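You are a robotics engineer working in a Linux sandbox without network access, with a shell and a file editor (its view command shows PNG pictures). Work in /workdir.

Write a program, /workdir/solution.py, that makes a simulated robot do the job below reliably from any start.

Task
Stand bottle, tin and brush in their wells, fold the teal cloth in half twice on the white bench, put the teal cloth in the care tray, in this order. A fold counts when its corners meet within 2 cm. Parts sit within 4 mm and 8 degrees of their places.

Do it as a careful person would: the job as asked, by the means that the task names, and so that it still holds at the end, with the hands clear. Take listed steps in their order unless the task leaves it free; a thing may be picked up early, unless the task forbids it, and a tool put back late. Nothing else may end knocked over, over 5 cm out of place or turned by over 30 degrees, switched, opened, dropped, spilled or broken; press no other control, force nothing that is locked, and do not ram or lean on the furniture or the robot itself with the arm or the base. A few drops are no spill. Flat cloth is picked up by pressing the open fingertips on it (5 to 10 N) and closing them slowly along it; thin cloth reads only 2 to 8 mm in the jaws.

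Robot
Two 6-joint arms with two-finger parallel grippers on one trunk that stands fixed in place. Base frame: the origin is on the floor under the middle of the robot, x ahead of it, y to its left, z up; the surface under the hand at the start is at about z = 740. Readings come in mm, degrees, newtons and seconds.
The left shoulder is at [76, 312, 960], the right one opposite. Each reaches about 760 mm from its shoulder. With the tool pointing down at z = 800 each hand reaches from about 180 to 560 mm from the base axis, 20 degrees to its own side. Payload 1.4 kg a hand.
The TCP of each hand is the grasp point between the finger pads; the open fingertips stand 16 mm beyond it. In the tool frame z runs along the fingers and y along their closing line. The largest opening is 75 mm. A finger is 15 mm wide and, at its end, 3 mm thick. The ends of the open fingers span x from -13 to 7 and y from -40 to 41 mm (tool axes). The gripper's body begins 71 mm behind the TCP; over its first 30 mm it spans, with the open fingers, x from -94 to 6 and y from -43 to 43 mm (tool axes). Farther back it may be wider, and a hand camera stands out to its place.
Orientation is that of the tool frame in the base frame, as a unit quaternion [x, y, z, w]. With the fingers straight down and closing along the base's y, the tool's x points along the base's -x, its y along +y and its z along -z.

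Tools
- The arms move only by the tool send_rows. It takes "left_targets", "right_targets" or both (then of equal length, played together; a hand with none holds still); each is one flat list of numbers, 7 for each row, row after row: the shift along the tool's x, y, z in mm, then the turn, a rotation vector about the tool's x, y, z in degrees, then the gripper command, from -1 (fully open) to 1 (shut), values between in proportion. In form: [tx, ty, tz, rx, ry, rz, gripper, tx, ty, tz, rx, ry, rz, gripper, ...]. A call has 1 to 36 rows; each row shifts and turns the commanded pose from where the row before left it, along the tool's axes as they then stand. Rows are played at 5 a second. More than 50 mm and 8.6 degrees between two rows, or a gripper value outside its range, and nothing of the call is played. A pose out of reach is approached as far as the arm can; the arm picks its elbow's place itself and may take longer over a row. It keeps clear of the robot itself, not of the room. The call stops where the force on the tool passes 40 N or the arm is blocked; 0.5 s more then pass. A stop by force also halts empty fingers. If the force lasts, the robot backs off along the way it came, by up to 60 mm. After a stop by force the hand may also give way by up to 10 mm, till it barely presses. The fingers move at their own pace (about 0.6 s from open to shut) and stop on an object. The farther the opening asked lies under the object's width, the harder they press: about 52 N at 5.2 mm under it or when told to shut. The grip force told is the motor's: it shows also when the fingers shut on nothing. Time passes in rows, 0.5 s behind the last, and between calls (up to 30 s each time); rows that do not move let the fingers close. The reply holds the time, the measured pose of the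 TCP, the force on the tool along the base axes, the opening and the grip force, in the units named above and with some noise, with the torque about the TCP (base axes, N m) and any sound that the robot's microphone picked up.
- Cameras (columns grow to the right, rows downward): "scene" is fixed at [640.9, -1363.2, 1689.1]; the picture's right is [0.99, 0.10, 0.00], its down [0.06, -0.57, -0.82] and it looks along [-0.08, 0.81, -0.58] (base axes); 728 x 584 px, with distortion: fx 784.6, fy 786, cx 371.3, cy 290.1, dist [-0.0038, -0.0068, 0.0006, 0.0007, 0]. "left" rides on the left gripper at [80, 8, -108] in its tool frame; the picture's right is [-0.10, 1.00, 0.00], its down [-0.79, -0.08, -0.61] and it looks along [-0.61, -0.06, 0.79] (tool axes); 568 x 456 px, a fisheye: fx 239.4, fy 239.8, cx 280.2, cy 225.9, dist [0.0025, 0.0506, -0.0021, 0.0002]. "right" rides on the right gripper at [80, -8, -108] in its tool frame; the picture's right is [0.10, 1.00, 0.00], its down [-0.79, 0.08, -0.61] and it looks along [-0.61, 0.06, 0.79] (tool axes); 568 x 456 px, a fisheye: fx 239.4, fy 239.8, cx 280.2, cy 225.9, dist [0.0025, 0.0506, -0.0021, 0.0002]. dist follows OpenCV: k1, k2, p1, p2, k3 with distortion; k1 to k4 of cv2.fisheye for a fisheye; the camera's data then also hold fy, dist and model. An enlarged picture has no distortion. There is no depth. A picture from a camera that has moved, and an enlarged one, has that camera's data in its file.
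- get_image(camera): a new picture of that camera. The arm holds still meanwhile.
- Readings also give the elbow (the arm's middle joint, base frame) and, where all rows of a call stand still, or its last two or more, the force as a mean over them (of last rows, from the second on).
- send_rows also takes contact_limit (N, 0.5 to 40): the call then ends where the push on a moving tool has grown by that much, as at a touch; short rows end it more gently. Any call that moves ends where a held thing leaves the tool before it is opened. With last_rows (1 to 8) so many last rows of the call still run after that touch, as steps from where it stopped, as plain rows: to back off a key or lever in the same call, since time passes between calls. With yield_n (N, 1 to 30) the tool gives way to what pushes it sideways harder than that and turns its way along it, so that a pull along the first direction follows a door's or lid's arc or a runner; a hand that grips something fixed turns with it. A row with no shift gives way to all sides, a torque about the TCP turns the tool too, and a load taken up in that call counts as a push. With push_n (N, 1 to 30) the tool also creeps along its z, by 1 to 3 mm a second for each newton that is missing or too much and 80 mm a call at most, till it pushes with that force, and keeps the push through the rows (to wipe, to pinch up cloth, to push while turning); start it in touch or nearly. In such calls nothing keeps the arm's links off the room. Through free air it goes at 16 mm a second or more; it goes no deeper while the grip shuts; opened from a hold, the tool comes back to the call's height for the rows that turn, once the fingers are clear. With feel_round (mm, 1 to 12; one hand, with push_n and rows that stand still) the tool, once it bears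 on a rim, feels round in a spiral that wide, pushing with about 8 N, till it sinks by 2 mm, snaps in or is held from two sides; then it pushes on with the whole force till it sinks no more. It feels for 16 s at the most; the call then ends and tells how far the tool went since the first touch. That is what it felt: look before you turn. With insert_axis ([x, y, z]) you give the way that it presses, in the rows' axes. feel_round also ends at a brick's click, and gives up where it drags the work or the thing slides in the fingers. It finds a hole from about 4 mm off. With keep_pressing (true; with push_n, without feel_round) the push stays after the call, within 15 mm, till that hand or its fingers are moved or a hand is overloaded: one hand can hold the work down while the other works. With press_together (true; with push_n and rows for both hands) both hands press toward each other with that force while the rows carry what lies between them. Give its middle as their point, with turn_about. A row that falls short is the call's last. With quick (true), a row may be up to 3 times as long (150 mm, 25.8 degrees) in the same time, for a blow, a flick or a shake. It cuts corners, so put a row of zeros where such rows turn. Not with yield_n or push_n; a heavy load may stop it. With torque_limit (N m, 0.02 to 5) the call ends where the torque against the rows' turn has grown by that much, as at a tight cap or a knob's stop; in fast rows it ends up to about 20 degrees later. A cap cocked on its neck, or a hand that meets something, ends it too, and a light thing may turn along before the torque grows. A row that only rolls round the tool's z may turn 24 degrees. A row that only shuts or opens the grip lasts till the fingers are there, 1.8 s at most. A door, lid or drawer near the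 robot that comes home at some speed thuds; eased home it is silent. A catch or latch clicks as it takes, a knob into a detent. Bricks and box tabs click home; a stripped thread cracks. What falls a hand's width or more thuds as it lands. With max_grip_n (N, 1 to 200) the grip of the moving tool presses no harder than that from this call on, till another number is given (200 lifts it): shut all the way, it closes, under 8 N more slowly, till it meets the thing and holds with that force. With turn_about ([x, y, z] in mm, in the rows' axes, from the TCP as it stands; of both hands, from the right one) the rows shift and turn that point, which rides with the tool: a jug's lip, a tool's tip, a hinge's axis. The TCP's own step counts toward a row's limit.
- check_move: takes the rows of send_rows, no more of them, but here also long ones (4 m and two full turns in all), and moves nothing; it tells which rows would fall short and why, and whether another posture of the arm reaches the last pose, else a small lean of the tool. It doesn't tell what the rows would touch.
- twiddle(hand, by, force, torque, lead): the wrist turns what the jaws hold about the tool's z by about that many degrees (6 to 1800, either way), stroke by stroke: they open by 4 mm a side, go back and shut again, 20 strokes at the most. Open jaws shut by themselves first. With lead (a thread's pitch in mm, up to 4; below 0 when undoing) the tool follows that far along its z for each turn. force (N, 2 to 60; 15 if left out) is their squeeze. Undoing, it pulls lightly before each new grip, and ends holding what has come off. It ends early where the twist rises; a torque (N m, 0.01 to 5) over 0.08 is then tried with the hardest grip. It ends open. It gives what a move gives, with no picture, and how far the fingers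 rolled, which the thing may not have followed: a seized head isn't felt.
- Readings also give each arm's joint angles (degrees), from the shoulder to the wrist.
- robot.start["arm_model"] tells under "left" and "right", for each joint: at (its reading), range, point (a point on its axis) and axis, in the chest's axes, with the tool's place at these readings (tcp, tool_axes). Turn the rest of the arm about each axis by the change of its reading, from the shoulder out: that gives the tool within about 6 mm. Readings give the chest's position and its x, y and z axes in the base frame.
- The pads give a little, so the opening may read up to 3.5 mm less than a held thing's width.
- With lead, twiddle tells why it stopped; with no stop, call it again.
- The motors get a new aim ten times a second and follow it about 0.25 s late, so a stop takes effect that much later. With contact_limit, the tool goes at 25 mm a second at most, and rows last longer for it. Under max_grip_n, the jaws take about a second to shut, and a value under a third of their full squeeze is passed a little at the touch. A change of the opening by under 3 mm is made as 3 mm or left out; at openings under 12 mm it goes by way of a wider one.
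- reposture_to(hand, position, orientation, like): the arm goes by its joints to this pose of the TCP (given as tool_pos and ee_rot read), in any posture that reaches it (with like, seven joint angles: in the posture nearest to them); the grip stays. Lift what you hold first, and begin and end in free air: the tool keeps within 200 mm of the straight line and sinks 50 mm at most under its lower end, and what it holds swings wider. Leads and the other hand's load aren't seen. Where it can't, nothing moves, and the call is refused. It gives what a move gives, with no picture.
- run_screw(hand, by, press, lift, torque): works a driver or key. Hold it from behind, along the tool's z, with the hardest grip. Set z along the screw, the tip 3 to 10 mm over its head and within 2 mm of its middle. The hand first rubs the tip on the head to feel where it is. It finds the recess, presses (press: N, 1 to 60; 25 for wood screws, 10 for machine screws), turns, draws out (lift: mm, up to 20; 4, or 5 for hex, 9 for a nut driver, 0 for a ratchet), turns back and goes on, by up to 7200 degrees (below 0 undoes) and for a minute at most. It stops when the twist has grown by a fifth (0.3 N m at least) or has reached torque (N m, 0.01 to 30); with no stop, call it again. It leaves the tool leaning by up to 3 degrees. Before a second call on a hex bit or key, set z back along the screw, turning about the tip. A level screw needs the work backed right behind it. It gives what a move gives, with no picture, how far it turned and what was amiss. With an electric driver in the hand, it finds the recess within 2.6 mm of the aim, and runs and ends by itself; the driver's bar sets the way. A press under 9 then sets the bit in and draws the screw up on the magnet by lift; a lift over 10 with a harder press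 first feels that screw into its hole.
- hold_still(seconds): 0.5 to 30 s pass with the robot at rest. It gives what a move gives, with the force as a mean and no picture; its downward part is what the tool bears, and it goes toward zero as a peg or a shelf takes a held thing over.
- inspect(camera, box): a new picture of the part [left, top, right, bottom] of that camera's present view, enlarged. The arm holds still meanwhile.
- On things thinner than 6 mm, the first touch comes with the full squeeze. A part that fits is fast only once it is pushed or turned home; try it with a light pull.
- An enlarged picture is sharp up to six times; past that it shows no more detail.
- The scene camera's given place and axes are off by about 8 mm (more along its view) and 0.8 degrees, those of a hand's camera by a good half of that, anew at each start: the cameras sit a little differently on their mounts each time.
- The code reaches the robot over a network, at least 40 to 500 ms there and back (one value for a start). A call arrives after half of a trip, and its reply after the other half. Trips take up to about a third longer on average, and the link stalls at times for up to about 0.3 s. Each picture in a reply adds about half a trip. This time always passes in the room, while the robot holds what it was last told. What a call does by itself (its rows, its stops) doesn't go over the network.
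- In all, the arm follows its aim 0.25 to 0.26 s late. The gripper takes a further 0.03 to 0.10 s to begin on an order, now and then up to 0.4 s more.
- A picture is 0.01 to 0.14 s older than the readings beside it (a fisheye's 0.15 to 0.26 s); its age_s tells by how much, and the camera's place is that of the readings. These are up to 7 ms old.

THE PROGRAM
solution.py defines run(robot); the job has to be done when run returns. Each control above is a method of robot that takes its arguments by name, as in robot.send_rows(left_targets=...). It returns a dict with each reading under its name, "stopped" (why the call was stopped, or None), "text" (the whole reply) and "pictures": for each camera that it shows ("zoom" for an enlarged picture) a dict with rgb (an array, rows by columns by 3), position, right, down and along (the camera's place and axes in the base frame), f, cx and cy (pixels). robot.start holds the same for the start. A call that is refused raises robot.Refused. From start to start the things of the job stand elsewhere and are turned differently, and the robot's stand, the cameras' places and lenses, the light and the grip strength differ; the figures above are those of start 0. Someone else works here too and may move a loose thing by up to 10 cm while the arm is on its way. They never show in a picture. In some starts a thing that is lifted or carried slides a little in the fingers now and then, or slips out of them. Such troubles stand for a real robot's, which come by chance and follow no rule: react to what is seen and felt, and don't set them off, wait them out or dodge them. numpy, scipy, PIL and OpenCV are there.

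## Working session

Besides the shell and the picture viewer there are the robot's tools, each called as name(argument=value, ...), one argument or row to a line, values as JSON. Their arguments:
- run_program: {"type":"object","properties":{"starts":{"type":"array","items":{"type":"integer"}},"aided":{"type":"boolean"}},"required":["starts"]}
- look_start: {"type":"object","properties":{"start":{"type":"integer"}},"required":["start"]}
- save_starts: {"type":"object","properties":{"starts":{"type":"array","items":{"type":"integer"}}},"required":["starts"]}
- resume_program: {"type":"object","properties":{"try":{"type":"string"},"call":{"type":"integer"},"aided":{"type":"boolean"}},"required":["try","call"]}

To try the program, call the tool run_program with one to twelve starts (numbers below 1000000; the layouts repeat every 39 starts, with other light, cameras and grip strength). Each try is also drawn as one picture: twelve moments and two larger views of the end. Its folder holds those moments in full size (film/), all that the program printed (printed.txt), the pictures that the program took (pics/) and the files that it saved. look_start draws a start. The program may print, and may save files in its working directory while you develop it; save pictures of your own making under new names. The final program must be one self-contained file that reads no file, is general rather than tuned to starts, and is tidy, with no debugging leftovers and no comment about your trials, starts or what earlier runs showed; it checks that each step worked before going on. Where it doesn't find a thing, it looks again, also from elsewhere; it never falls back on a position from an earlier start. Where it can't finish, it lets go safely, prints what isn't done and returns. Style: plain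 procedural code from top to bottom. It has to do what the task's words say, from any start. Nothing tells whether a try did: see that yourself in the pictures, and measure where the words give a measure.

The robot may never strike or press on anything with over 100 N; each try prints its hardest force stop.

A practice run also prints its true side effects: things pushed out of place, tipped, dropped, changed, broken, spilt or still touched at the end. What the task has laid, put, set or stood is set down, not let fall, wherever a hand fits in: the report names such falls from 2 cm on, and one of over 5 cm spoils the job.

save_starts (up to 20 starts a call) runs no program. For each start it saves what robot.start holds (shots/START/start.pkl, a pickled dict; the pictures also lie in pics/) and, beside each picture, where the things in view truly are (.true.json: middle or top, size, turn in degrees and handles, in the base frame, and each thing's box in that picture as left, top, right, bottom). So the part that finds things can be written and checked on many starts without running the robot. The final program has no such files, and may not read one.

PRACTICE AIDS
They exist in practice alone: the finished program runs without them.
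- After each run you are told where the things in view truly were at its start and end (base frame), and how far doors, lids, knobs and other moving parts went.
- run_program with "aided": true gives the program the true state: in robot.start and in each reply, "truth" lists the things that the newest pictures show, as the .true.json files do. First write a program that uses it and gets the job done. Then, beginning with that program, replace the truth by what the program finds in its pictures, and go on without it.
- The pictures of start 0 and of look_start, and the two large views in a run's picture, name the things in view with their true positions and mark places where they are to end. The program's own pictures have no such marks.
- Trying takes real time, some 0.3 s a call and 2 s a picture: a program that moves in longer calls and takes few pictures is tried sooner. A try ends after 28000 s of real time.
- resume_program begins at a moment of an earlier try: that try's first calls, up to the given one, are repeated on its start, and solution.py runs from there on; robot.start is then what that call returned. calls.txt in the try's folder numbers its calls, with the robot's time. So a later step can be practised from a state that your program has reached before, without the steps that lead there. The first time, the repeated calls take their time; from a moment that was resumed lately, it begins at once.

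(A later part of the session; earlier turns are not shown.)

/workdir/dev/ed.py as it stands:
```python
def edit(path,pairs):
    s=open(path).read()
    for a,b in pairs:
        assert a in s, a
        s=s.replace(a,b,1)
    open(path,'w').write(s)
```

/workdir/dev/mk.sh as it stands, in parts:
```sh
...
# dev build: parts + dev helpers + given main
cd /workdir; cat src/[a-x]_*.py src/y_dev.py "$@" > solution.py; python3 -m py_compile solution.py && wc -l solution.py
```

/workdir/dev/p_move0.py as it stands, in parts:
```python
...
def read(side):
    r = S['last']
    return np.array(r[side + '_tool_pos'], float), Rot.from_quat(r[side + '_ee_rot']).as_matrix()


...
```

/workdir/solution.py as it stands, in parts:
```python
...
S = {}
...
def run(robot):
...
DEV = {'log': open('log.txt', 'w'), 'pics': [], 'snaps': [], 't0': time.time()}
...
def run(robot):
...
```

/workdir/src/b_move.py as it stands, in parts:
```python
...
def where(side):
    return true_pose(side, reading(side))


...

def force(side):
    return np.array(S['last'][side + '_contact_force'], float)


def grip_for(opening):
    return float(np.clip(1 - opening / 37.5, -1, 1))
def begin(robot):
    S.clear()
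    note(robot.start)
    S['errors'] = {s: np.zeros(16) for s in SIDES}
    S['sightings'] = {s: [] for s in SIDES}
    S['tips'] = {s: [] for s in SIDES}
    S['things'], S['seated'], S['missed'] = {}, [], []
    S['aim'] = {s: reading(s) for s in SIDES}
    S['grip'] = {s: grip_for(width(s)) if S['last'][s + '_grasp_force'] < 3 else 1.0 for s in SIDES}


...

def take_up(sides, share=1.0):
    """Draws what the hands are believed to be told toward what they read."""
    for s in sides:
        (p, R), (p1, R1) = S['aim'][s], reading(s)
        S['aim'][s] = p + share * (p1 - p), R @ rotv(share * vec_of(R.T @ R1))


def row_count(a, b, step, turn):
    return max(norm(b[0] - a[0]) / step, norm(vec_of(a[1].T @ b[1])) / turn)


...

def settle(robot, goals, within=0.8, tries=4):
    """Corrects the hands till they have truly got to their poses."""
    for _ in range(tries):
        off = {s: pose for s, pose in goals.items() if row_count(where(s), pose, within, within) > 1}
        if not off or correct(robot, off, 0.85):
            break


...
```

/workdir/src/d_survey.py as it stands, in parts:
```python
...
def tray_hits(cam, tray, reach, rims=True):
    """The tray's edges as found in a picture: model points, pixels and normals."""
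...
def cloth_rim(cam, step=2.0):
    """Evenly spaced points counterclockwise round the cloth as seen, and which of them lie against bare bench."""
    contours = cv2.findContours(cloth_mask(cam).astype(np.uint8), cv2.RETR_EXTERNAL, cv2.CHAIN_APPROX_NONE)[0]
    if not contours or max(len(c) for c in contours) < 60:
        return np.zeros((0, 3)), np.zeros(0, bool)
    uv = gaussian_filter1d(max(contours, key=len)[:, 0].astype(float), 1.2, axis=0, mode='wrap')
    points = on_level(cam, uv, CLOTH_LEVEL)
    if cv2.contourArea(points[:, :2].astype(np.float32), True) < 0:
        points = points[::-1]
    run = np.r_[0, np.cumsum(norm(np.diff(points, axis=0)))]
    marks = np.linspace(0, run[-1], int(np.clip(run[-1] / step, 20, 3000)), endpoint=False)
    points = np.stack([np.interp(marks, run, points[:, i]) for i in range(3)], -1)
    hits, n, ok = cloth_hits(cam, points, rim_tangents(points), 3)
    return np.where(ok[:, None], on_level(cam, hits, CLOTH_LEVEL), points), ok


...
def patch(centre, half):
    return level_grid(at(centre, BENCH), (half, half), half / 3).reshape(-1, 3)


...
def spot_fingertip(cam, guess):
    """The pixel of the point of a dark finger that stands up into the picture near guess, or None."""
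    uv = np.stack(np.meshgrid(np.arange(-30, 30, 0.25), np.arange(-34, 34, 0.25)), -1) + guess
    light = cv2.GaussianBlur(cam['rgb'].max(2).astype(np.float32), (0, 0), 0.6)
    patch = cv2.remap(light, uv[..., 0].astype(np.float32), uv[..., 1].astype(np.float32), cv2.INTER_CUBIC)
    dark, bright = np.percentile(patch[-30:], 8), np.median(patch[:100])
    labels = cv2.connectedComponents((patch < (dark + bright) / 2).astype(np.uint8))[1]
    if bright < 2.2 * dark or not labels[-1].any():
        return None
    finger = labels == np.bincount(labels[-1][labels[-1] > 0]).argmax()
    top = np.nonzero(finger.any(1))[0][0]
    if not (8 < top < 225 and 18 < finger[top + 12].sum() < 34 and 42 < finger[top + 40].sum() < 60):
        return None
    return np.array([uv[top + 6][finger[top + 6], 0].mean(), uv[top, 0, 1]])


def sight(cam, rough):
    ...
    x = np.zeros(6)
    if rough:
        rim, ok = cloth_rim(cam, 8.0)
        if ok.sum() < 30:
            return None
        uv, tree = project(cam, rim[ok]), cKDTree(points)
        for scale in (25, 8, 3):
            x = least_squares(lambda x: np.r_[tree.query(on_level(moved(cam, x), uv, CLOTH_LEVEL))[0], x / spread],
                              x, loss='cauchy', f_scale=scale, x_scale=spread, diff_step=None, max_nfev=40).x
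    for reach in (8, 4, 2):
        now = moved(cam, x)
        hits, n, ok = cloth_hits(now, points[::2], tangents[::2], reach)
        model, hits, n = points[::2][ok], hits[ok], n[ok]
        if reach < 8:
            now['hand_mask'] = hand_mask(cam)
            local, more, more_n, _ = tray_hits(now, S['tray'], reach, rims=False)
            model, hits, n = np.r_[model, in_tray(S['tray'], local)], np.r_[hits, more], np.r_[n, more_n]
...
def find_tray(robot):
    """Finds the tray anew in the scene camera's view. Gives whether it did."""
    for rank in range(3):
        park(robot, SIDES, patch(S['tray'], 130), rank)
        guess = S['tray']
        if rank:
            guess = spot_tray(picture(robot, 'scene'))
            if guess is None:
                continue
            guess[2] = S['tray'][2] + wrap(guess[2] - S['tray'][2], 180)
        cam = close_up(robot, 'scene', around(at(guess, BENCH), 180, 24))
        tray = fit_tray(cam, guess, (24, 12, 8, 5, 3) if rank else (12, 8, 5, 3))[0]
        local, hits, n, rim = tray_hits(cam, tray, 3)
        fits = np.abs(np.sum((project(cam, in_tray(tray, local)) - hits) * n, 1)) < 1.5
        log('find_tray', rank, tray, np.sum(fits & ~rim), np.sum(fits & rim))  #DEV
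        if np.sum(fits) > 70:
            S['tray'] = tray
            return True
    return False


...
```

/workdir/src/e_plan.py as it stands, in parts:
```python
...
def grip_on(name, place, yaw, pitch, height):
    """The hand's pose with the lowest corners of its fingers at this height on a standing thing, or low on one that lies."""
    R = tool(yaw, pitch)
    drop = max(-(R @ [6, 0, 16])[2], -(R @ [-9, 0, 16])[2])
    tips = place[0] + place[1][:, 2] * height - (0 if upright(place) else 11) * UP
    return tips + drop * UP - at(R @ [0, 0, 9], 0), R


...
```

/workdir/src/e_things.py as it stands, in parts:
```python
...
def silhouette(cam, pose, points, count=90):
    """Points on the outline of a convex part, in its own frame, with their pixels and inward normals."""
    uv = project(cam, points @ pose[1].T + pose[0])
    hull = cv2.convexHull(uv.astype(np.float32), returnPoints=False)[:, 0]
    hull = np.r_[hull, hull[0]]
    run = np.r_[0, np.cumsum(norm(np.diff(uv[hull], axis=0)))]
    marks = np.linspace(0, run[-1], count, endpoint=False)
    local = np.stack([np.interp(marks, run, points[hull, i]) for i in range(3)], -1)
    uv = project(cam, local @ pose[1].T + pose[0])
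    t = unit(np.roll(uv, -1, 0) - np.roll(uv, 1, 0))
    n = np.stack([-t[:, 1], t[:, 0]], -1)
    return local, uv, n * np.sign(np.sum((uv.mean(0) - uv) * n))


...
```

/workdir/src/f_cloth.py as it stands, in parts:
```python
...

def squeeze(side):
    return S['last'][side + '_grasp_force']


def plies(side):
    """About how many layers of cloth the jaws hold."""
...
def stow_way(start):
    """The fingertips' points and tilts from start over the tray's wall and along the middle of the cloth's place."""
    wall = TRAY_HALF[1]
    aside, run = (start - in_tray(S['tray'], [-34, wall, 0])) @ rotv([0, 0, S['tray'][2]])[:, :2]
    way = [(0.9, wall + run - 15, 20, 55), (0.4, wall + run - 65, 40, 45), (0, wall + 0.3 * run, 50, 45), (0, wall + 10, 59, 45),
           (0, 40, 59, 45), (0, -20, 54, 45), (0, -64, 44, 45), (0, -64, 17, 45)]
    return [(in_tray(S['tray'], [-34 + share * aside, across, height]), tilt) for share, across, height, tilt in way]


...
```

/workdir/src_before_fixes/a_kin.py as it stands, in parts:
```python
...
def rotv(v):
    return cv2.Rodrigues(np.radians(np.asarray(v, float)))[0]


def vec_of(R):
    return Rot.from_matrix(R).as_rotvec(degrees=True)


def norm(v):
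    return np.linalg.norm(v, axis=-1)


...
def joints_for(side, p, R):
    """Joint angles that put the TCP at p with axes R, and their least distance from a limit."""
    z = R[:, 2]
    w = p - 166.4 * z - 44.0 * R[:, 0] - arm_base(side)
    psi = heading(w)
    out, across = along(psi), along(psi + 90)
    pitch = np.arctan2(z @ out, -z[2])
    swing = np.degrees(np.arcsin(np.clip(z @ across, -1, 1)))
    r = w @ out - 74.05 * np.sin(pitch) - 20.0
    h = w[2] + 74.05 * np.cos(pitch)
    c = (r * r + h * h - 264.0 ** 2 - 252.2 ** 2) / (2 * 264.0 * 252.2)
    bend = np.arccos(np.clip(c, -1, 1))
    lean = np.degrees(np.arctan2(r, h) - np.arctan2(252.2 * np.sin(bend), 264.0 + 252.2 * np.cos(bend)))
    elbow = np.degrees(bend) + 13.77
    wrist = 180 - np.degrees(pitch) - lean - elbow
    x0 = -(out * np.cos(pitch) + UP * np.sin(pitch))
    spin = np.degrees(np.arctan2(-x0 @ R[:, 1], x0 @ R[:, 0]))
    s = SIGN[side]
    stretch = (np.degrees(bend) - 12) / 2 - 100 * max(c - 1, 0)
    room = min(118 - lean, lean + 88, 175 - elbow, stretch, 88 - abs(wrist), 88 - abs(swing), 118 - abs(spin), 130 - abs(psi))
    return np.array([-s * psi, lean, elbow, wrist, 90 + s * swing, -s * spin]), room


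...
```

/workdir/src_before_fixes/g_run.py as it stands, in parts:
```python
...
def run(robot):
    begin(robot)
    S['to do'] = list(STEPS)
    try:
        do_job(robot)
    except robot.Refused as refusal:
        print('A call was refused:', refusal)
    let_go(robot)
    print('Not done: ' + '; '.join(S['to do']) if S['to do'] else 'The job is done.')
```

```bash
cd /workdir && sed -n 60,250p src/e_plan.py
```

```text
    down, across = unit(pivot - wrist), along(heading(pivot - arm_base(side)) + 90)
    return pivot + WRIST_MOTOR @ [np.cross(down, across), across, down]


def clearance(side, pose, opening, target=None):
    """How far the hand keeps off everything; its fingers may be at the target and low over bench and tray."""
    fingers, rest = (points @ pose[1].T + pose[0] for points in hand_points(side, opening))
    rest = np.r_[rest, wrist_points(side, pose)]
    return min(free_space(fingers, [target], tray=False), free_space(rest), rest[:, 2].min() - BENCH)


def backed(pose, by):
    return pose[0] - by * pose[1][:, 2], pose[1]


def raised(pose, by):
    return pose[0] + by * UP, pose[1]


def within(pose, other):
    """The other pose as seen from pose."""
    return (other[0] - pose[0]) @ pose[1], pose[1].T @ other[1]


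def onto(pose, local):
    return pose[0] + pose[1] @ local[0], pose[1] @ local[1]


def hand_for(place, held):
    """The pose of the hand that puts the held thing at place."""
    R = place[1] @ held[1].T
    return place[0] - R @ held[0], R


def standing(p, yaw=0.0):
    return np.asarray(p, float), rotv([0, 0, yaw])


def upright(place):
    return place[1][2, 2] > 0.7


def middle_of(name, place):
    return place[0] + place[1][:, 2] * BLOCKS[name][-1][4] / 2


def grip_on(name, place, yaw, pitch, height):
    """The hand's pose with the lowest corners of its fingers at this height on a standing thing, or low on one that lies."""
    R = tool(yaw, pitch)
    drop = max(-(R @ [6, 0, 16])[2], -(R @ [-9, 0, 16])[2])
    tips = place[0] + place[1][:, 2] * height - (0 if upright(place) else 11) * UP
    return tips + drop * UP - at(R @ [0, 0, 9], 0), R


def worth(side, name, pose, opening, lift):
    """How good a pose at a thing is, with its ways in and out; below zero it will not do."""
    other_hand = arm_base(SIDES[side == 'left']) + [225, 0, 0]
    room = min(room_at(side, pose), room_at(side, raised(pose, lift)), norm((pose[0] - other_hand)[:2]) - 200)
    if room < 0:
        return room - 50
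    ways = [backed(pose, BACK_OFF[name] * k) for k in (0, 0.5, 1)]
    room = min(room, room_at(side, ways[-1]))
    gap = min(clearance(side, way, opening, name) for way in ways)
    spin = abs(joints_for(side, *pose)[0][5])
    return min(room, gap - 3, 0) * 10 + min(room, 14) * 0.7 + min(gap, 16) - 0.025 * spin if min(room, gap - 3) >= 0 else min(room, gap - 3)


def long_axis(name, place):
    """The level axis across which a thing has to be gripped, or None."""
    return place[1][:, 2] if not upright(place) else place[1][:, 0] if name == 'brush' else None


def yaws_for(side, name, place):
    if long_axis(name, place) is None:
        return heading(place[0] - arm_base(side)) + np.arange(-105.0, 106.0, 15.0)
    return heading(long_axis(name, place)) + np.array([0, 180.0])


def places_for(side, name, goal, held):
    """The poses in which the held thing may be set at goal, with the hand's for each."""
    if name == 'brush' and goal[1] is not None:
        radial = along(heading(goal[0] - arm_base(side)) + 90)
        turns = [rotv(-radial * lean) @ rotv([0, 0, turn]) @ goal[1] for turn in (0, 180) for lean in (0, 2, 4, 6, 9, 12, 16, 20, 24)]
        places = [(goal[0] + np.abs(R[2, :2]) @ [36, 13] * UP, R) for R in turns]
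    else:
        # A tin that was taken up lying on its side may be set on its rim, from where it settles.
        pitch = angles_of(held[1].T)[2]
        lean = np.clip(np.clip(pitch, -32, 42) - pitch, -26, 26) if name == 'tin' and goal[1] is None and not upright(S['things'][name]) else 0
        axes = rotv(-lean * held[1][1])
        places = [(goal[0] + 23 * norm(axes[2, :2]) * UP, rotv([0, 0, yaw]) @ axes) for yaw in range(0, 360, 10)]
    return [(place, hand_for(place, held)) for place in places]


def best_place(side, name, goal, held, lift):
    """The best of those poses: its worth, the thing's and the hand's."""
    rated = []
    for place, pose in places_for(side, name, goal, held):
        value, lean = worth(side, name, pose, THICKNESS[name] + 14, lift), np.degrees(np.arccos(min(place[1][2, 2], 1.0)))
        if side == 'left' and name == 'brush' and value >= 0:
            value = min(value, max(worth('right', name, grip_on(name, place, yaw, 5, 20), 57, 15) for yaw in yaws_for('right', name, place)))
        rated.append((value if value < 0 else max(value - 1.5 * lean, 0.1 - lean / 300), place, pose))
    return max(rated, key=lambda r: r[0])


def best_grip(side, name, goals, lift):
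    """The grip on a thing that best serves to set it at one of the goals: its worth, the hand's pose and that goal."""
    place, best = S['things'][name], (-np.inf, None, None)
    for height in TIP_HEIGHTS[name]:
        for pitch in sorted(range(-30, 71, 5), key=lambda a: abs(a - 15)):
            cost = 0.06 * abs(pitch - 15) + 0.6 * max(pitch - 45, 0) + 0.2 * (height - TIP_HEIGHTS[name][0])
            grips = [grip_on(name, place, yaw, pitch, height) for yaw in yaws_for(side, name, place)]
            grips = [g for g in grips if all(s != side or row_count(g, missed, 25.0, 18.0) > 1 for s, missed in S['missed'][-4:])]
            value, grip = max(((worth(side, name, g, THICKNESS[name] + 26, 18), g) for g in grips), key=lambda r: r[0], default=(-np.inf, None))
            for goal in goals:
                if value - cost * (value > 0) <= best[0]:
                    break
                both = min(value, best_place(side, name, goal, within(grip, place), lift)[0])
                both = both if both < 0 else max(both - cost, 0.0)
                if both > best[0]:
                    best = both, grip, goal
    return best


def handover_spots():
    """Places well inside the cloth that lie about as near to one arm as to the other."""
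    outline = S['corners'][:, :2].astype(np.float32)
    grid = [p for p in level_grid(S['corners'].mean(0), (180, 180), 15.0).reshape(-1, 3)
            if cv2.pointPolygonTest(outline, tuple(p[:2]), True) > 55 and free_space(p[None] + 10 * UP) > 70]
    return [(min(grid, key=lambda p: sum((norm((p - arm_base(s))[:2]) - r) ** 2 for s, r in zip(SIDES, radii))), None)
            for radii in ((450, 430), (540, 430))] if grid else []


def way_gap(side, poses, opening, name=None, held=None):
    """The least clearance and the least room of the joints along straight lines through poses."""
    gap = room = 99.0
    for a, b in zip(poses, poses[1:]):
        for pose in straight(a, b, int(row_count(a, b, 15.0, 8.0)) + 1):
            gap, room = min(gap, clearance(side, pose, opening, name)), min(room, room_at(side, pose))
            if held is not None:
                points = points_at(name, onto(pose, held))
                gap = min(gap, free_space(points, [name]), points[:, 2].min() - BENCH)
    return gap, room


def carry_way(side, name, held, start, end, sag):
    """The lowest free way for a held thing between two poses of the hand, raised by the sag of the loaded arm."""
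    across = np.cross(UP, unit(at(end[0] - start[0], 0)))
    best = (-np.inf, None)
    shapes = [(rise, bow, late) for rise in (0, 20, 40, 70, 110) for bow in (0, -50, 50, -100, 100, -150, 150) for late in ((5, 3, 1, 0) if rise == 0 else (0,))]
    for rise, bow, late in sorted(shapes, key=lambda w: w[0] + 0.15 * abs(w[1]) - w[2]):
        low = min(start[0][2], end[0][2])
        level = max(low + rise, end[0][2])
        way = [(at(start[0], max(start[0][2], low + rise)), start[1])]
        for k, (p, R) in enumerate(straight(start, end, 8), 1):
            z = way[0][0][2] + (level - way[0][0][2]) * np.clip((k - late) / 2, 0, 1)
            way.append((at(p + across * bow * np.sin(np.pi * k / 8), z), R))
        way = [leaned(side, raised(pose, sag), 1.0, 24) for pose in way + [end]]
        gap = way_gap(side, [raised(pose, -sag) for pose in way], THICKNESS[name], name, held)[0]
        room = min(room_at(side, pose) for pose in way)
        value = min(gap - min(9.0, way_gap(side, [end, end], THICKNESS[name], name, held)[0] - 1), room)
        if value > best[0]:
            best = value, way
        if value >= 0:
            break
    return best[1]


def over(side, pose):
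    """The pose at a height where nothing is in the way, drawn toward the arm's base as far as its reach asks."""
    if pose[0][2] >= SAFE:
        return pose
    home = unit(at(arm_base(side) - pose[0], 0)) * np.sign(norm((arm_base(side) - pose[0])[:2]) - 330)
    for back in range(0, 120, 10):
        high = leaned(side, (at(pose[0] + home * back, SAFE), pose[1]), 4.0, 14)
        if room_at(side, high) >= 4:
            break
    return high


def go_to(robot, goals):
    """Takes empty hands to poses, over the things where the straight way is not free. An idle arm that is near turns aside."""
    ways = {}
    for s, pose in goals.items():
        other = SIDES[s == 'left']
        if other not in goals and norm((where(other)[0] - pose[0])[:2]) < 280:
            aside = 40 * SIGN[other]
            travel(robot, {other: [over(other, where(other)), (at(arm_base(other) + 190 * along(aside), 1000.0), tool(aside, 8))]})
        here = true_pose(s, S['aim'][s])
        gap, room = way_gap(s, [here, pose], width(s)) if row_count(here, pose, 130.0, 50.0) < 1 else (0, 0)
        ways[s] = [pose] if gap > 8 and room > 0 else [over(s, here), over(s, pose), pose]
    return travel(robot, ways)
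```

```bash
cd /workdir && python3 - <<'EOF'
import sys
sys.path.insert(0,'dev'); from ed import edit
edit('src/g_run.py',[
("""    except robot.Refused as refusal:
        print('A call was refused:', refusal)
""","""    except Exception as trouble:
        print('Had to stop early:', repr(trouble))
"""),
])
edit('src/d_survey.py',[(", x_scale=spread, diff_step=None, max_nfev=40",", x_scale=spread, max_nfev=40")])
EOF
cat > dev/final.sh <<'EOF'
#!/bin/bash
cd /workdir; cat src/[a-x]_*.py | grep -v '#DEV' > solution.py; python3 -m py_compile solution.py && wc -l solution.py && python3 dev/unused.py
EOF
chmod +x dev/final.sh
cat > dev/unused.py <<'EOF'
import ast,builtins,collections
src=open('/workdir/solution.py').read(); T=ast.parse(src)
loads=collections.Counter(n.id for n in ast.walk(T) if isinstance(n,ast.Name) and isinstance(n.ctx,ast.Load))
top=set()
for n in T.body:
    if isinstance(n,ast.FunctionDef): names=[n.name]
    elif isinstance(n,ast.Assign): names=[x.id for t in n.targets for x in ast.walk(t) if isinstance(x,ast.Name)]
    elif isinstance(n,(ast.Import,ast.ImportFrom)): names=[a.asname or a.name for a in n.names]
    else: names=[]
    for a in names:
        if a in top: print('twice',a)
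        top.add(a)
        if not loads[a] and a!='run': print('unused top',a)
for f in T.body:
    if isinstance(f,ast.FunctionDef):
        st={n.id for n in ast.walk(f) if isinstance(n,ast.Name) and isinstance(n.ctx,ast.Store)}|{a.arg for n in ast.walk(f) if isinstance(n,ast.arguments) for a in n.args+([n.vararg] if n.vararg else [])+([n.kwarg] if n.kwarg else [])}|{n.name for n in ast.walk(f) if isinstance(n,(ast.FunctionDef,ast.ExceptHandler)) and n is not f}
        ld={n.id for n in ast.walk(f) if isinstance(n,ast.Name) and isinstance(n.ctx,ast.Load)}
        for a in st-ld-{'_'}: print('unused local',f.name,a)
        for a in ld-st-top-set(dir(builtins)): print('UNDEFINED',f.name,a)
        for a in st&top: print('shadows',f.name,a)
print('longest',max(len(l) for l in src.split('\n')))
import re
keys=collections.Counter(re.findall(r"S(?:\[|\.get\(|\.setdefault\()'([\w ]+)'",src)); print(dict(keys))
EOF
dev/final.sh; grep -n "#" solution.py | grep -v "# ------"
```

```text
2202 solution.py
unused top force
shadows joints_for swing
shadows take_up share
shadows settle within
unused local cloth_rim n
shadows cloth_rim run
shadows spot_fingertip patch
unused local find_tray rim
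unused local grip_on name
shadows silhouette run
shadows stow_way share
shadows stow_way run
longest 161
{'errors': 9, 'last': 6, 'sightings': 6, 'tips': 3, 'things': 23, 'seated': 3, 'missed': 3, 'aim': 22, 'grip': 10, 'scene_error': 2, 'scene_view': 5, 'tray': 31, 'corners': 26, 'outline': 3, 'clouds': 3, 'cloth_view': 3, 'work': 3, 'to do': 5}
100:# The errors of an arm: shift of its base (3), offsets of its joints (6), sag of its wrist (1),
101:# shift and turn of its camera on the mount (6). ERROR_SPREAD is what to expect of each.
130:# Outermost points of fingers, gripper body and camera in the tool frame.
509:# For each well: its middle along and across the tray, its rim's height over the bench, its outer half sizes and corner radius.
885:# Each thing as upright blocks with round corners: half length, half width, corner radius, bottom and top.
1025:        # A tin that was taken up lying on its side may be set on its rim, from where it settles.
1165:# The parts of each thing that stand out: their points, what rises toward their inside, and up to which height their outline shows.
1203:# The patches of colour on and round each thing: points, normals, colour, and the share of them that has it.
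1375:# How far a thing may be from where it is thought to be: on a level top, anyhow, and in the fingers.
1989:    # The pinched corners trail the fingers by a tail, which is the shorter the more cloth lies spread ahead of them.
2005:    # The fingers stroke the tails out and press the creases of the pinch flat.
2042:    # The hand's camera tells where the left end has been drawn to.
2051:    # A quick, steep landing keeps the loose corners spread; it is aimed short and low by what the arm trails.
2059:    # A stroke along the edge runs out what the inner layers have humped up under the corner.
```

```bash
cd /workdir && cp -r src src_bak_2340 && python3 - <<'EOF'
import sys,re
sys.path.insert(0,'dev'); from ed import edit
edit('src/b_move.py',[
("""def force(side):
    return np.array(S['last'][side + '_contact_force'], float)
""","""def squeeze(side):
    return S['last'][side + '_grasp_force']
"""),
("if S['last'][s + '_grasp_force'] < 3 else","if squeeze(s) < 3 else"),
("def take_up(sides, share=1.0):","def take_up(sides, part=1.0):"),
("p + share * (p1 - p), R @ rotv(share * vec_of(R.T @ R1))","p + part * (p1 - p), R @ rotv(part * vec_of(R.T @ R1))"),
("def settle(robot, goals, within=0.8, tries=4):","def settle(robot, goals, slack=0.8, tries=4):"),
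("row_count(where(s), pose, within, within)","row_count(where(s), pose, slack, slack)"),
])
edit('src/f_cloth.py',[
("""def squeeze(side):
    return S['last'][side + '_grasp_force']


""",""),
("    aside, run = (start","    aside, gap = (start"),
("way = [(0.9, wall + run - 15, 20, 55), (0.4, wall + run - 65, 40, 45), (0, wall + 0.3 * run, 50, 45)","way = [(0.9, wall + gap - 15, 20, 55), (0.4, wall + gap - 65, 40, 45), (0, wall + 0.3 * gap, 50, 45)"),
("[-34 + share * aside, across, height]), tilt) for share, across","[-34 + part * aside, across, height]), tilt) for part, across"),
])
edit('src/a_kin.py',[
("    swing = np.degrees(np.arcsin","    tilt = np.degrees(np.arcsin"),
("88 - abs(swing)","88 - abs(tilt)"),
("90 + s * swing","90 + s * tilt"),
])
edit('src/d_survey.py',[
("""    run = np.r_[0, np.cumsum(norm(np.diff(points, axis=0)))]
    marks = np.linspace(0, run[-1], int(np.clip(run[-1] / step, 20, 3000)), endpoint=False)
    points = np.stack([np.interp(marks, run, points[:, i]) for i in range(3)], -1)
    hits, n, ok =""","""    arc = np.r_[0, np.cumsum(norm(np.diff(points, axis=0)))]
    marks = np.linspace(0, arc[-1], int(np.clip(arc[-1] / step, 20, 3000)), endpoint=False)
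    points = np.stack([np.interp(marks, arc, points[:, i]) for i in range(3)], -1)
    hits, _, ok ="""),
("    patch = cv2.remap(light, uv","    window = cv2.remap(light, uv"),
("np.percentile(patch[-30:], 8), np.median(patch[:100])","np.percentile(window[-30:], 8), np.median(window[:100])"),
("connectedComponents((patch < (dark","connectedComponents((window < (dark"),
("        local, hits, n, rim = tray_hits(cam, tray, 3)\n        fits","        local, hits, n, _ = tray_hits(cam, tray, 3)\n        fits"),
("tray, np.sum(fits & ~rim), np.sum(fits & rim))","tray, np.sum(fits))"),
])
edit('src/e_things.py',[
("""    run = np.r_[0, np.cumsum(norm(np.diff(uv[hull], axis=0)))]
    marks = np.linspace(0, run[-1], count, endpoint=False)
    local = np.stack([np.interp(marks, run, points""","""    arc = np.r_[0, np.cumsum(norm(np.diff(uv[hull], axis=0)))]
    marks = np.linspace(0, arc[-1], count, endpoint=False)
    local = np.stack([np.interp(marks, arc, points"""),
])
s=open('src/e_plan.py').read().replace('grip_on(name, place','grip_on(place'); open('src/e_plan.py','w').write(s)
open('src/y_dev.py','a').write('''

def force(side):
    return np.array(S['last'][side + '_contact_force'], float)
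''')
EOF
grep -n "grip_on\|within=" src/*.py; dev/final.sh; awk 'length>140' solution.py | wc -l
```

```text
src/e_plan.py:106:def grip_on(place, yaw, pitch, height):
src/e_plan.py:159:            value = min(value, max(worth('right', name, grip_on(place, yaw, 5, 20), 57, 15) for yaw in yaws_for('right', name, place)))
src/e_plan.py:170:            grips = [grip_on(place, yaw, pitch, height) for yaw in yaws_for(side, name, place)]
2198 solution.py
longest 161
{'errors': 9, 'last': 4, 'sightings': 6, 'tips': 3, 'things': 23, 'seated': 3, 'missed': 3, 'aim': 22, 'grip': 10, 'scene_error': 2, 'scene_view': 5, 'tray': 31, 'corners': 26, 'outline': 3, 'clouds': 3, 'cloth_view': 3, 'work': 3, 'to do': 5}
14
```

run_program(
  starts=[2000,2001,2002,2003,2004,2005,2006,2007,2008,2009,2010,2011],
)

```text
start 2000: the program ran to its end; ended at 543 s after 461 calls; force stops 0; side effects: none; picture: runs/083_start2000/film.png
truly, at the start (base frame, mm): polish bottle middle [714.0, 231.0, 797.0], turned 45.0 degrees; wax tin middle [586.0, 246.0, 756.0], turned 82.0 degrees; upholstery brush middle [379.0, 310.0, 758.0], turned -104.0 degrees; teal cloth middle [559.0, 2.0, 741.0], its own corners [[351.0, 141.0, 741.0], [422.0, -195.0, 741.0], [757.0, -132.0, 741.0], [687.0, 204.0, 741.0]], 100% lying open; white bench top [645.0, -15.0, 740.0], turned -90.0 degrees; care tray top [461.0, -325.0, 744.0], turned -90.0 degrees; care tray middle [495.0, -325.0, 752.0], turned -90.0 degrees
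truly, at the end (base frame, mm): polish bottle middle [605.0, -245.0, 801.0], turned -20.0 degrees; wax tin middle [605.0, -302.0, 760.0], turned 70.0 degrees; upholstery brush middle [603.0, -382.0, 762.0], turned -91.0 degrees; teal cloth middle [451.0, -321.0, 750.0], its own corners [[534.0, -243.0, 746.0], [529.0, -238.0, 747.0], [531.0, -242.0, 753.0], [531.0, -240.0, 745.0]], 25% lying open; white bench top [645.0, -15.0, 740.0], turned -90.0 degrees; care tray top [461.0, -325.0, 744.0], turned -90.0 degrees
The job is done.

start 2001: the program ran to its end; ended at 542 s after 446 calls; force stops 0; side effects: none; picture: runs/083_start2001/film.png
truly, at the start (base frame, mm): polish bottle middle [594.0, 247.0, 797.0], turned 59.0 degrees; wax tin middle [290.0, 280.0, 756.0], turned -3.0 degrees; upholstery brush middle [503.0, 270.0, 758.0], turned -4.0 degrees; teal cloth middle [472.0, -47.0, 741.0], its own corners [[282.0, 116.0, 741.0], [311.0, -226.0, 741.0], [652.0, -204.0, 741.0], [623.0, 138.0, 741.0]], 100% lying open; white bench top [545.0, -65.0, 740.0], turned -90.0 degrees; care tray top [361.0, -375.0, 744.0], turned -90.0 degrees; care tray middle [395.0, -375.0, 752.0], turned -90.0 degrees
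truly, at the end (base frame, mm): polish bottle middle [504.0, -293.0, 801.0], turned -18.0 degrees; wax tin middle [504.0, -351.0, 760.0], turned 5.0 degrees; upholstery brush middle [504.0, -434.0, 762.0], turned -90.0 degrees; teal cloth middle [352.0, -380.0, 749.0], its own corners [[432.0, -293.0, 746.0], [429.0, -294.0, 748.0], [427.0, -301.0, 754.0], [423.0, -292.0, 745.0]], 27% lying open; white bench top [545.0, -65.0, 740.0], turned -90.0 degrees; care tray top [361.0, -375.0, 744.0], turned -90.0 degrees; care tray middle [395.0, -375.0, 752.0], turned -90.0 degrees
The job is done.

start 2002: the program ran to its end; ended at 498 s after 396 calls; force stops 0; side effects: none; picture: runs/083_start2002/film.png
truly, at the start (base frame, mm): polish bottle middle [408.0, 389.0, 797.0], turned 58.0 degrees; wax tin middle [569.0, 365.0, 756.0], turned 34.0 degrees; upholstery brush middle [701.0, 131.0, 758.0], turned 0.0 degrees; teal cloth middle [433.0, -13.0, 741.0], its own corners [[236.0, 141.0, 741.0], [281.0, -200.0, 741.0], [621.0, -161.0, 741.0], [575.0, 180.0, 741.0]], 100% lying open; white bench top [545.0, -15.0, 740.0], turned -90.0 degrees; care tray top [361.0, -325.0, 744.0], turned -90.0 degrees; care tray middle [395.0, -325.0, 752.0], turned -90.0 degrees
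truly, at the end (base frame, mm): polish bottle middle [505.0, -243.0, 801.0], turned -35.0 degrees; wax tin middle [503.0, -302.0, 760.0], turned 6.0 degrees; upholstery brush middle [504.0, -385.0, 762.0], turned -91.0 degrees; teal cloth middle [351.0, -333.0, 749.0], its own corners [[433.0, -249.0, 746.0], [430.0, -247.0, 747.0], [430.0, -257.0, 754.0], [423.0, -248.0, 745.0]], 26% lying open; white bench top [545.0, -15.0, 740.0], turned -90.0 degrees; care tray top [361.0, -325.0, 744.0], turned -90.0 degrees; care tray middle [395.0, -325.0, 752.0], turned -90.0 degrees
The job is done.

start 2003: the program ran to its end; ended at 671 s after 577 calls; force stops 0; side effects: none; picture: runs/083_start2003/film.png
truly, at the start (base frame, mm): polish bottle middle [334.0, 268.0, 797.0], turned 72.0 degrees; wax tin middle [545.0, 179.0, 756.0], turned -86.0 degrees; upholstery brush middle [483.0, 282.0, 758.0], turned -94.0 degrees; teal cloth middle [472.0, -52.0, 741.0], its own corners [[301.0, 130.0, 741.0], [293.0, -213.0, 741.0], [635.0, -227.0, 741.0], [642.0, 116.0, 741.0]], 100% lying open; white bench top [545.0, -65.0, 740.0], turned -90.0 degrees; care tray top [361.0, -375.0, 744.0], turned -90.0 degrees; care tray middle [395.0, -375.0, 752.0], turned -90.0 degrees
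truly, at the end (base frame, mm): polish bottle middle [498.0, -312.0, 801.0], turned 19.0 degrees; wax tin middle [504.0, -370.0, 760.0], turned -128.0 degrees; upholstery brush middle [512.0, -452.0, 762.0], turned -84.0 degrees; teal cloth middle [348.0, -418.0, 751.0], its own corners [[420.0, -328.0, 746.0], [414.0, -325.0, 747.0], [417.0, -331.0, 751.0], [417.0, -328.0, 745.0]], 26% lying open; white bench top [545.0, -65.0, 740.0], turned -90.0 degrees; care tray top [363.0, -407.0, 744.0], turned -84.0 degrees; care tray middle [397.0, -404.0, 752.0], turned -84.0 degrees
The job is done.

start 2004: the program ran to its end; ended at 436 s after 396 calls; force stops 0; side effects: none; picture: runs/083_start2004/film.png
truly, at the start (base frame, mm): polish bottle middle [416.0, 365.0, 797.0], turned 44.0 degrees; wax tin middle [424.0, 284.0, 756.0], turned 13.0 degrees; upholstery brush middle [314.0, 306.0, 758.0], turned -136.0 degrees; teal cloth middle [483.0, -12.0, 741.0], its own corners [[295.0, 153.0, 741.0], [321.0, -189.0, 741.0], [662.0, -171.0, 741.0], [636.0, 172.0, 741.0]], 100% lying open; white bench top [545.0, -15.0, 740.0], turned -90.0 degrees; care tray top [361.0, -325.0, 744.0], turned -90.0 degrees; care tray middle [395.0, -325.0, 752.0], turned -90.0 degrees
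truly, at the end (base frame, mm): polish bottle middle [504.0, -244.0, 801.0], turned -50.0 degrees; wax tin middle [505.0, -303.0, 760.0], turned 11.0 degrees; upholstery brush middle [505.0, -385.0, 762.0], turned 90.0 degrees; teal cloth middle [353.0, -327.0, 751.0], its own corners [[435.0, -247.0, 745.0], [424.0, -239.0, 748.0], [430.0, -247.0, 754.0], [429.0, -244.0, 745.0]], 26% lying open; white bench top [545.0, -15.0, 740.0], turned -90.0 degrees; care tray top [361.0, -325.0, 744.0], turned -90.0 degrees; care tray middle [395.0, -325.0, 752.0], turned -90.0 degrees
The job is done.

start 2005: the program ran to its end; ended at 561 s after 397 calls; force stops 0; side effects: none; picture: runs/083_start2005/film.png
truly, at the start (base frame, mm): polish bottle middle [586.0, 256.0, 797.0], turned 77.0 degrees; wax tin middle [649.0, 351.0, 756.0], turned -86.0 degrees; upholstery brush middle [385.0, 261.0, 758.0], turned -122.0 degrees; teal cloth middle [405.0, -8.0, 741.0], its own corners [[222.0, 163.0, 741.0], [237.0, -180.0, 741.0], [579.0, -172.0, 741.0], [564.0, 171.0, 741.0]], 100% lying open; white bench top [545.0, -15.0, 740.0], turned -90.0 degrees; care tray top [361.0, -325.0, 744.0], turned -90.0 degrees; care tray middle [395.0, -325.0, 752.0], turned -90.0 degrees
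truly, at the end (base frame, mm): polish bottle middle [506.0, -244.0, 801.0], turned -5.0 degrees; wax tin middle [504.0, -302.0, 760.0], turned -105.0 degrees; upholstery brush middle [505.0, -385.0, 762.0], turned 91.0 degrees; teal cloth middle [352.0, -335.0, 749.0], its own corners [[431.0, -251.0, 747.0], [427.0, -251.0, 752.0], [430.0, -256.0, 755.0], [422.0, -249.0, 745.0]], 26% lying open; white bench top [545.0, -15.0, 740.0], turned -90.0 degrees; care tray top [361.0, -325.0, 744.0], turned -90.0 degrees; care tray middle [395.0, -325.0, 752.0], turned -90.0 degrees
The job is done.

start 2006: the program ran to its end; ended at 469 s after 387 calls; force stops 0; side effects: none; picture: runs/083_start2006/film.png
truly, at the start (base frame, mm): polish bottle middle [397.0, 493.0, 797.0], turned 105.0 degrees; wax tin middle [593.0, 334.0, 756.0], turned -3.0 degrees; upholstery brush middle [284.0, 359.0, 758.0], turned -53.0 degrees; teal cloth middle [443.0, 112.0, 741.0], its own corners [[262.0, 285.0, 741.0], [274.0, -59.0, 741.0], [615.0, -53.0, 741.0], [604.0, 290.0, 741.0]], 100% lying open; white bench top [545.0, 85.0, 740.0], turned -90.0 degrees; care tray top [361.0, -225.0, 744.0], turned -90.0 degrees; care tray middle [395.0, -225.0, 752.0], turned -90.0 degrees
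truly, at the end (base frame, mm): polish bottle middle [506.0, -143.0, 801.0], turned 12.0 degrees; wax tin middle [507.0, -202.0, 760.0], turned -14.0 degrees; upholstery brush middle [505.0, -282.0, 762.0], turned 90.0 degrees; teal cloth middle [358.0, -230.0, 750.0], its own corners [[442.0, -153.0, 747.0], [441.0, -152.0, 748.0], [442.0, -157.0, 749.0], [440.0, -152.0, 745.0]], 26% lying open; white bench top [545.0, 85.0, 740.0], turned -90.0 degrees; care tray top [361.0, -225.0, 744.0], turned -90.0 degrees; care tray middle [395.0, -225.0, 752.0], turned -90.0 degrees
The job is done.

start 2007: the program ran to its end; ended at 581 s after 395 calls; force stops 0; side effects: none; picture: runs/083_start2007/film.png
truly, at the start (base frame, mm): polish bottle middle [661.0, 293.0, 797.0], turned 30.0 degrees; wax tin middle [330.0, 227.0, 756.0], turned 126.0 degrees; upholstery brush middle [373.0, 378.0, 758.0], turned -84.0 degrees; teal cloth middle [510.0, 0.0, 741.0], its own corners [[309.0, 149.0, 741.0], [364.0, -190.0, 741.0], [702.0, -142.0, 741.0], [647.0, 197.0, 741.0]], 100% lying open; white bench top [645.0, -15.0, 740.0], turned -90.0 degrees; care tray top [461.0, -325.0, 744.0], turned -90.0 degrees; care tray middle [495.0, -325.0, 752.0], turned -90.0 degrees
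truly, at the end (base frame, mm): polish bottle middle [605.0, -244.0, 801.0], turned -43.0 degrees; wax tin middle [606.0, -302.0, 760.0], turned 114.0 degrees; upholstery brush middle [604.0, -383.0, 762.0], turned 90.0 degrees; teal cloth middle [447.0, -329.0, 750.0], its own corners [[532.0, -249.0, 746.0], [525.0, -245.0, 747.0], [526.0, -254.0, 752.0], [525.0, -247.0, 745.0]], 26% lying open; white bench top [645.0, -15.0, 740.0], turned -90.0 degrees; care tray top [461.0, -325.0, 744.0], turned -90.0 degrees; care tray middle [495.0, -325.0, 752.0], turned -90.0 degrees
The job is done.

start 2008: the program ran to its end; ended at 524 s after 410 calls; force stops 0; side effects: none; picture: runs/083_start2008/film.png
truly, at the start (base frame, mm): polish bottle middle [704.0, 311.0, 797.0], turned -9.0 degrees; wax tin middle [540.0, 374.0, 756.0], turned 129.0 degrees; upholstery brush middle [285.0, 386.0, 758.0], turned 18.0 degrees; teal cloth middle [411.0, 102.0, 741.0], its own corners [[225.0, 269.0, 741.0], [246.0, -73.0, 741.0], [588.0, -59.0, 741.0], [567.0, 284.0, 741.0]], 100% lying open; white bench top [545.0, 85.0, 740.0], turned -90.0 degrees; care tray top [361.0, -225.0, 744.0], turned -90.0 degrees; care tray middle [395.0, -225.0, 752.0], turned -90.0 degrees
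truly, at the end (base frame, mm): polish bottle middle [505.0, -144.0, 801.0], turned -85.0 degrees; wax tin middle [506.0, -203.0, 760.0], turned 112.0 degrees; upholstery brush middle [505.0, -285.0, 762.0], turned 89.0 degrees; teal cloth middle [350.0, -235.0, 750.0], its own corners [[431.0, -152.0, 746.0], [426.0, -150.0, 747.0], [428.0, -157.0, 750.0], [425.0, -150.0, 745.0]], 26% lying open; white bench top [545.0, 85.0, 740.0], turned -90.0 degrees; care tray top [361.0, -225.0, 744.0], turned -90.0 degrees; care tray middle [395.0, -225.0, 752.0], turned -90.0 degrees
The job is done.

start 2009: the program ran to its end; ended at 592 s after 385 calls; force stops 0; side effects: none; picture: runs/083_start2009/film.png
truly, at the start (base frame, mm): polish bottle middle [772.0, 242.0, 797.0], turned 103.0 degrees; wax tin middle [569.0, 413.0, 756.0], turned 44.0 degrees; upholstery brush middle [495.0, 292.0, 758.0], turned 69.0 degrees; teal cloth middle [529.0, 42.0, 741.0], its own corners [[342.0, 208.0, 741.0], [366.0, -135.0, 741.0], [707.0, -117.0, 741.0], [683.0, 225.0, 741.0]], 100% lying open; white bench top [645.0, 35.0, 740.0], turned -90.0 degrees; care tray top [461.0, -275.0, 744.0], turned -90.0 degrees; care tray middle [495.0, -275.0, 752.0], turned -90.0 degrees
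truly, at the end (base frame, mm): polish bottle middle [605.0, -194.0, 801.0], turned 37.0 degrees; wax tin middle [603.0, -252.0, 760.0], turned 8.0 degrees; upholstery brush middle [607.0, -334.0, 762.0], turned 89.0 degrees; teal cloth middle [448.0, -275.0, 750.0], its own corners [[530.0, -192.0, 746.0], [524.0, -187.0, 747.0], [523.0, -198.0, 751.0], [523.0, -192.0, 745.0]], 26% lying open; white bench top [645.0, 35.0, 740.0], turned -90.0 degrees; care tray top [461.0, -275.0, 744.0], turned -90.0 degrees
The job is done.

start 2010: the program ran to its end; ended at 471 s after 372 calls; force stops 0; side effects: none; picture: runs/083_start2010/film.png
truly, at the start (base frame, mm): polish bottle middle [577.0, 257.0, 797.0], turned 112.0 degrees; wax tin middle [477.0, 225.0, 756.0], turned 60.0 degrees; upholstery brush middle [390.0, 304.0, 758.0], turned 172.0 degrees; teal cloth middle [516.0, -1.0, 741.0], its own corners [[321.0, 155.0, 741.0], [362.0, -186.0, 741.0], [702.0, -151.0, 741.0], [661.0, 190.0, 741.0]], 100% lying open; white bench top [645.0, -15.0, 740.0], turned -90.0 degrees; care tray top [461.0, -325.0, 744.0], turned -90.0 degrees; care tray middle [495.0, -325.0, 752.0], turned -90.0 degrees
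truly, at the end (base frame, mm): polish bottle middle [605.0, -244.0, 801.0], turned 43.0 degrees; wax tin middle [603.0, -303.0, 760.0], turned 64.0 degrees; upholstery brush middle [602.0, -380.0, 762.0], turned -90.0 degrees; teal cloth middle [446.0, -333.0, 750.0], its own corners [[526.0, -252.0, 746.0], [523.0, -247.0, 746.0], [523.0, -251.0, 748.0], [522.0, -251.0, 745.0]], 26% lying open; white bench top [645.0, -15.0, 740.0], turned -90.0 degrees; care tray top [461.0, -325.0, 744.0], turned -90.0 degrees; care tray middle [495.0, -325.0, 752.0], turned -90.0 degrees
The job is done.

start 2011: the program ran to its end; ended at 570 s after 371 calls; force stops 0; side effects: none; picture: runs/083_start2011/film.png
truly, at the start (base frame, mm): polish bottle middle [565.0, 404.0, 797.0], turned 11.0 degrees; wax tin middle [473.0, 426.0, 756.0], turned -64.0 degrees; upholstery brush middle [325.0, 354.0, 758.0], turned -99.0 degrees; teal cloth middle [490.0, 110.0, 741.0], its own corners [[335.0, 307.0, 741.0], [298.0, -35.0, 741.0], [636.0, -79.0, 741.0], [674.0, 262.0, 741.0]], 100% lying open; white bench top [545.0, 85.0, 740.0], turned -90.0 degrees; care tray top [361.0, -225.0, 744.0], turned -90.0 degrees; care tray middle [395.0, -225.0, 752.0], turned -90.0 degrees
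truly, at the end (base frame, mm): polish bottle middle [504.0, -144.0, 801.0], turned -63.0 degrees; wax tin middle [504.0, -203.0, 760.0], turned -104.0 degrees; upholstery brush middle [505.0, -283.0, 762.0], turned -90.0 degrees; teal cloth middle [353.0, -228.0, 750.0], its own corners [[436.0, -148.0, 746.0], [433.0, -149.0, 748.0], [432.0, -150.0, 750.0], [432.0, -146.0, 745.0]], 26% lying open; white bench top [545.0, 85.0, 740.0], turned -90.0 degrees; care tray top [361.0, -225.0, 744.0], turned -90.0 degrees; care tray middle [395.0, -225.0, 752.0], turned -90.0 degrees
The job is done.
```

View /workdir/runs/083_start2003/film.png

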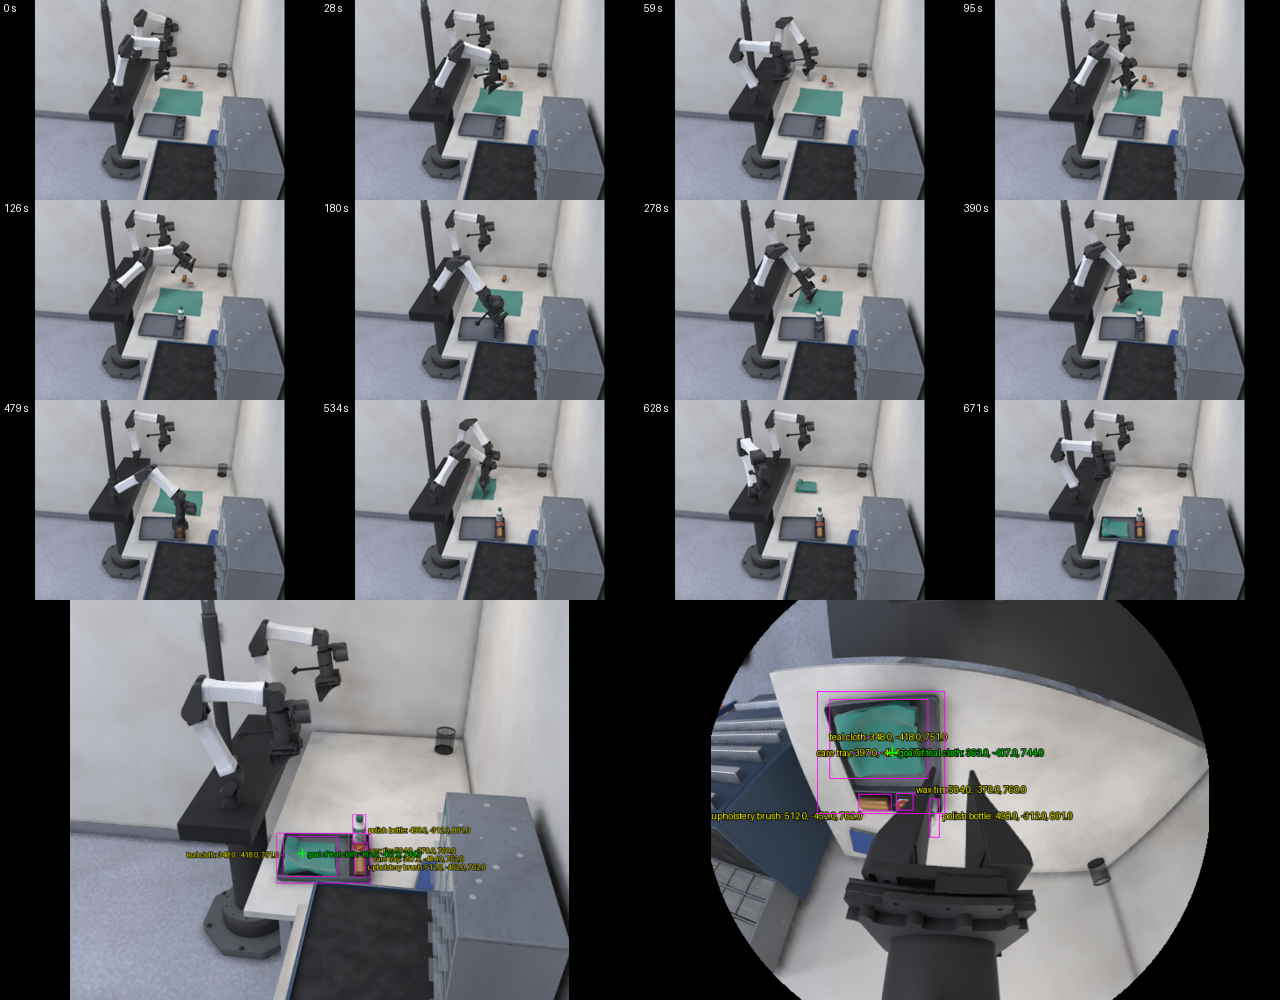

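```bash
cd /workdir; ls runs/083_start2003 runs/083_start2003/film; ls runs/083_start2003/pics | wc -l; sed -n 1,8p runs/083_start2003/calls.txt | cut -c1-250; cat runs/083_start2003/printed.txt
```

```text
runs/083_start2003:
calls.txt
film
film.png
pics
printed.txt
solution.py

runs/083_start2003/film:
00_0s.png
01_28s.png
02_59s.png
03_95s.png
04_126s.png
05_180s.png
06_278s.png
07_390s.png
08_479s.png
09_534s.png
10_628s.png
11_671s.png
354
1 0.1 s get_image
2 2.1 s send_rows
3 2.2 s get_image
4 2.3 s inspect
5 3.5 s inspect
6 6.8 s send_rows
7 7.6 s send_rows
8 7.6 s get_image
The job is done.
```

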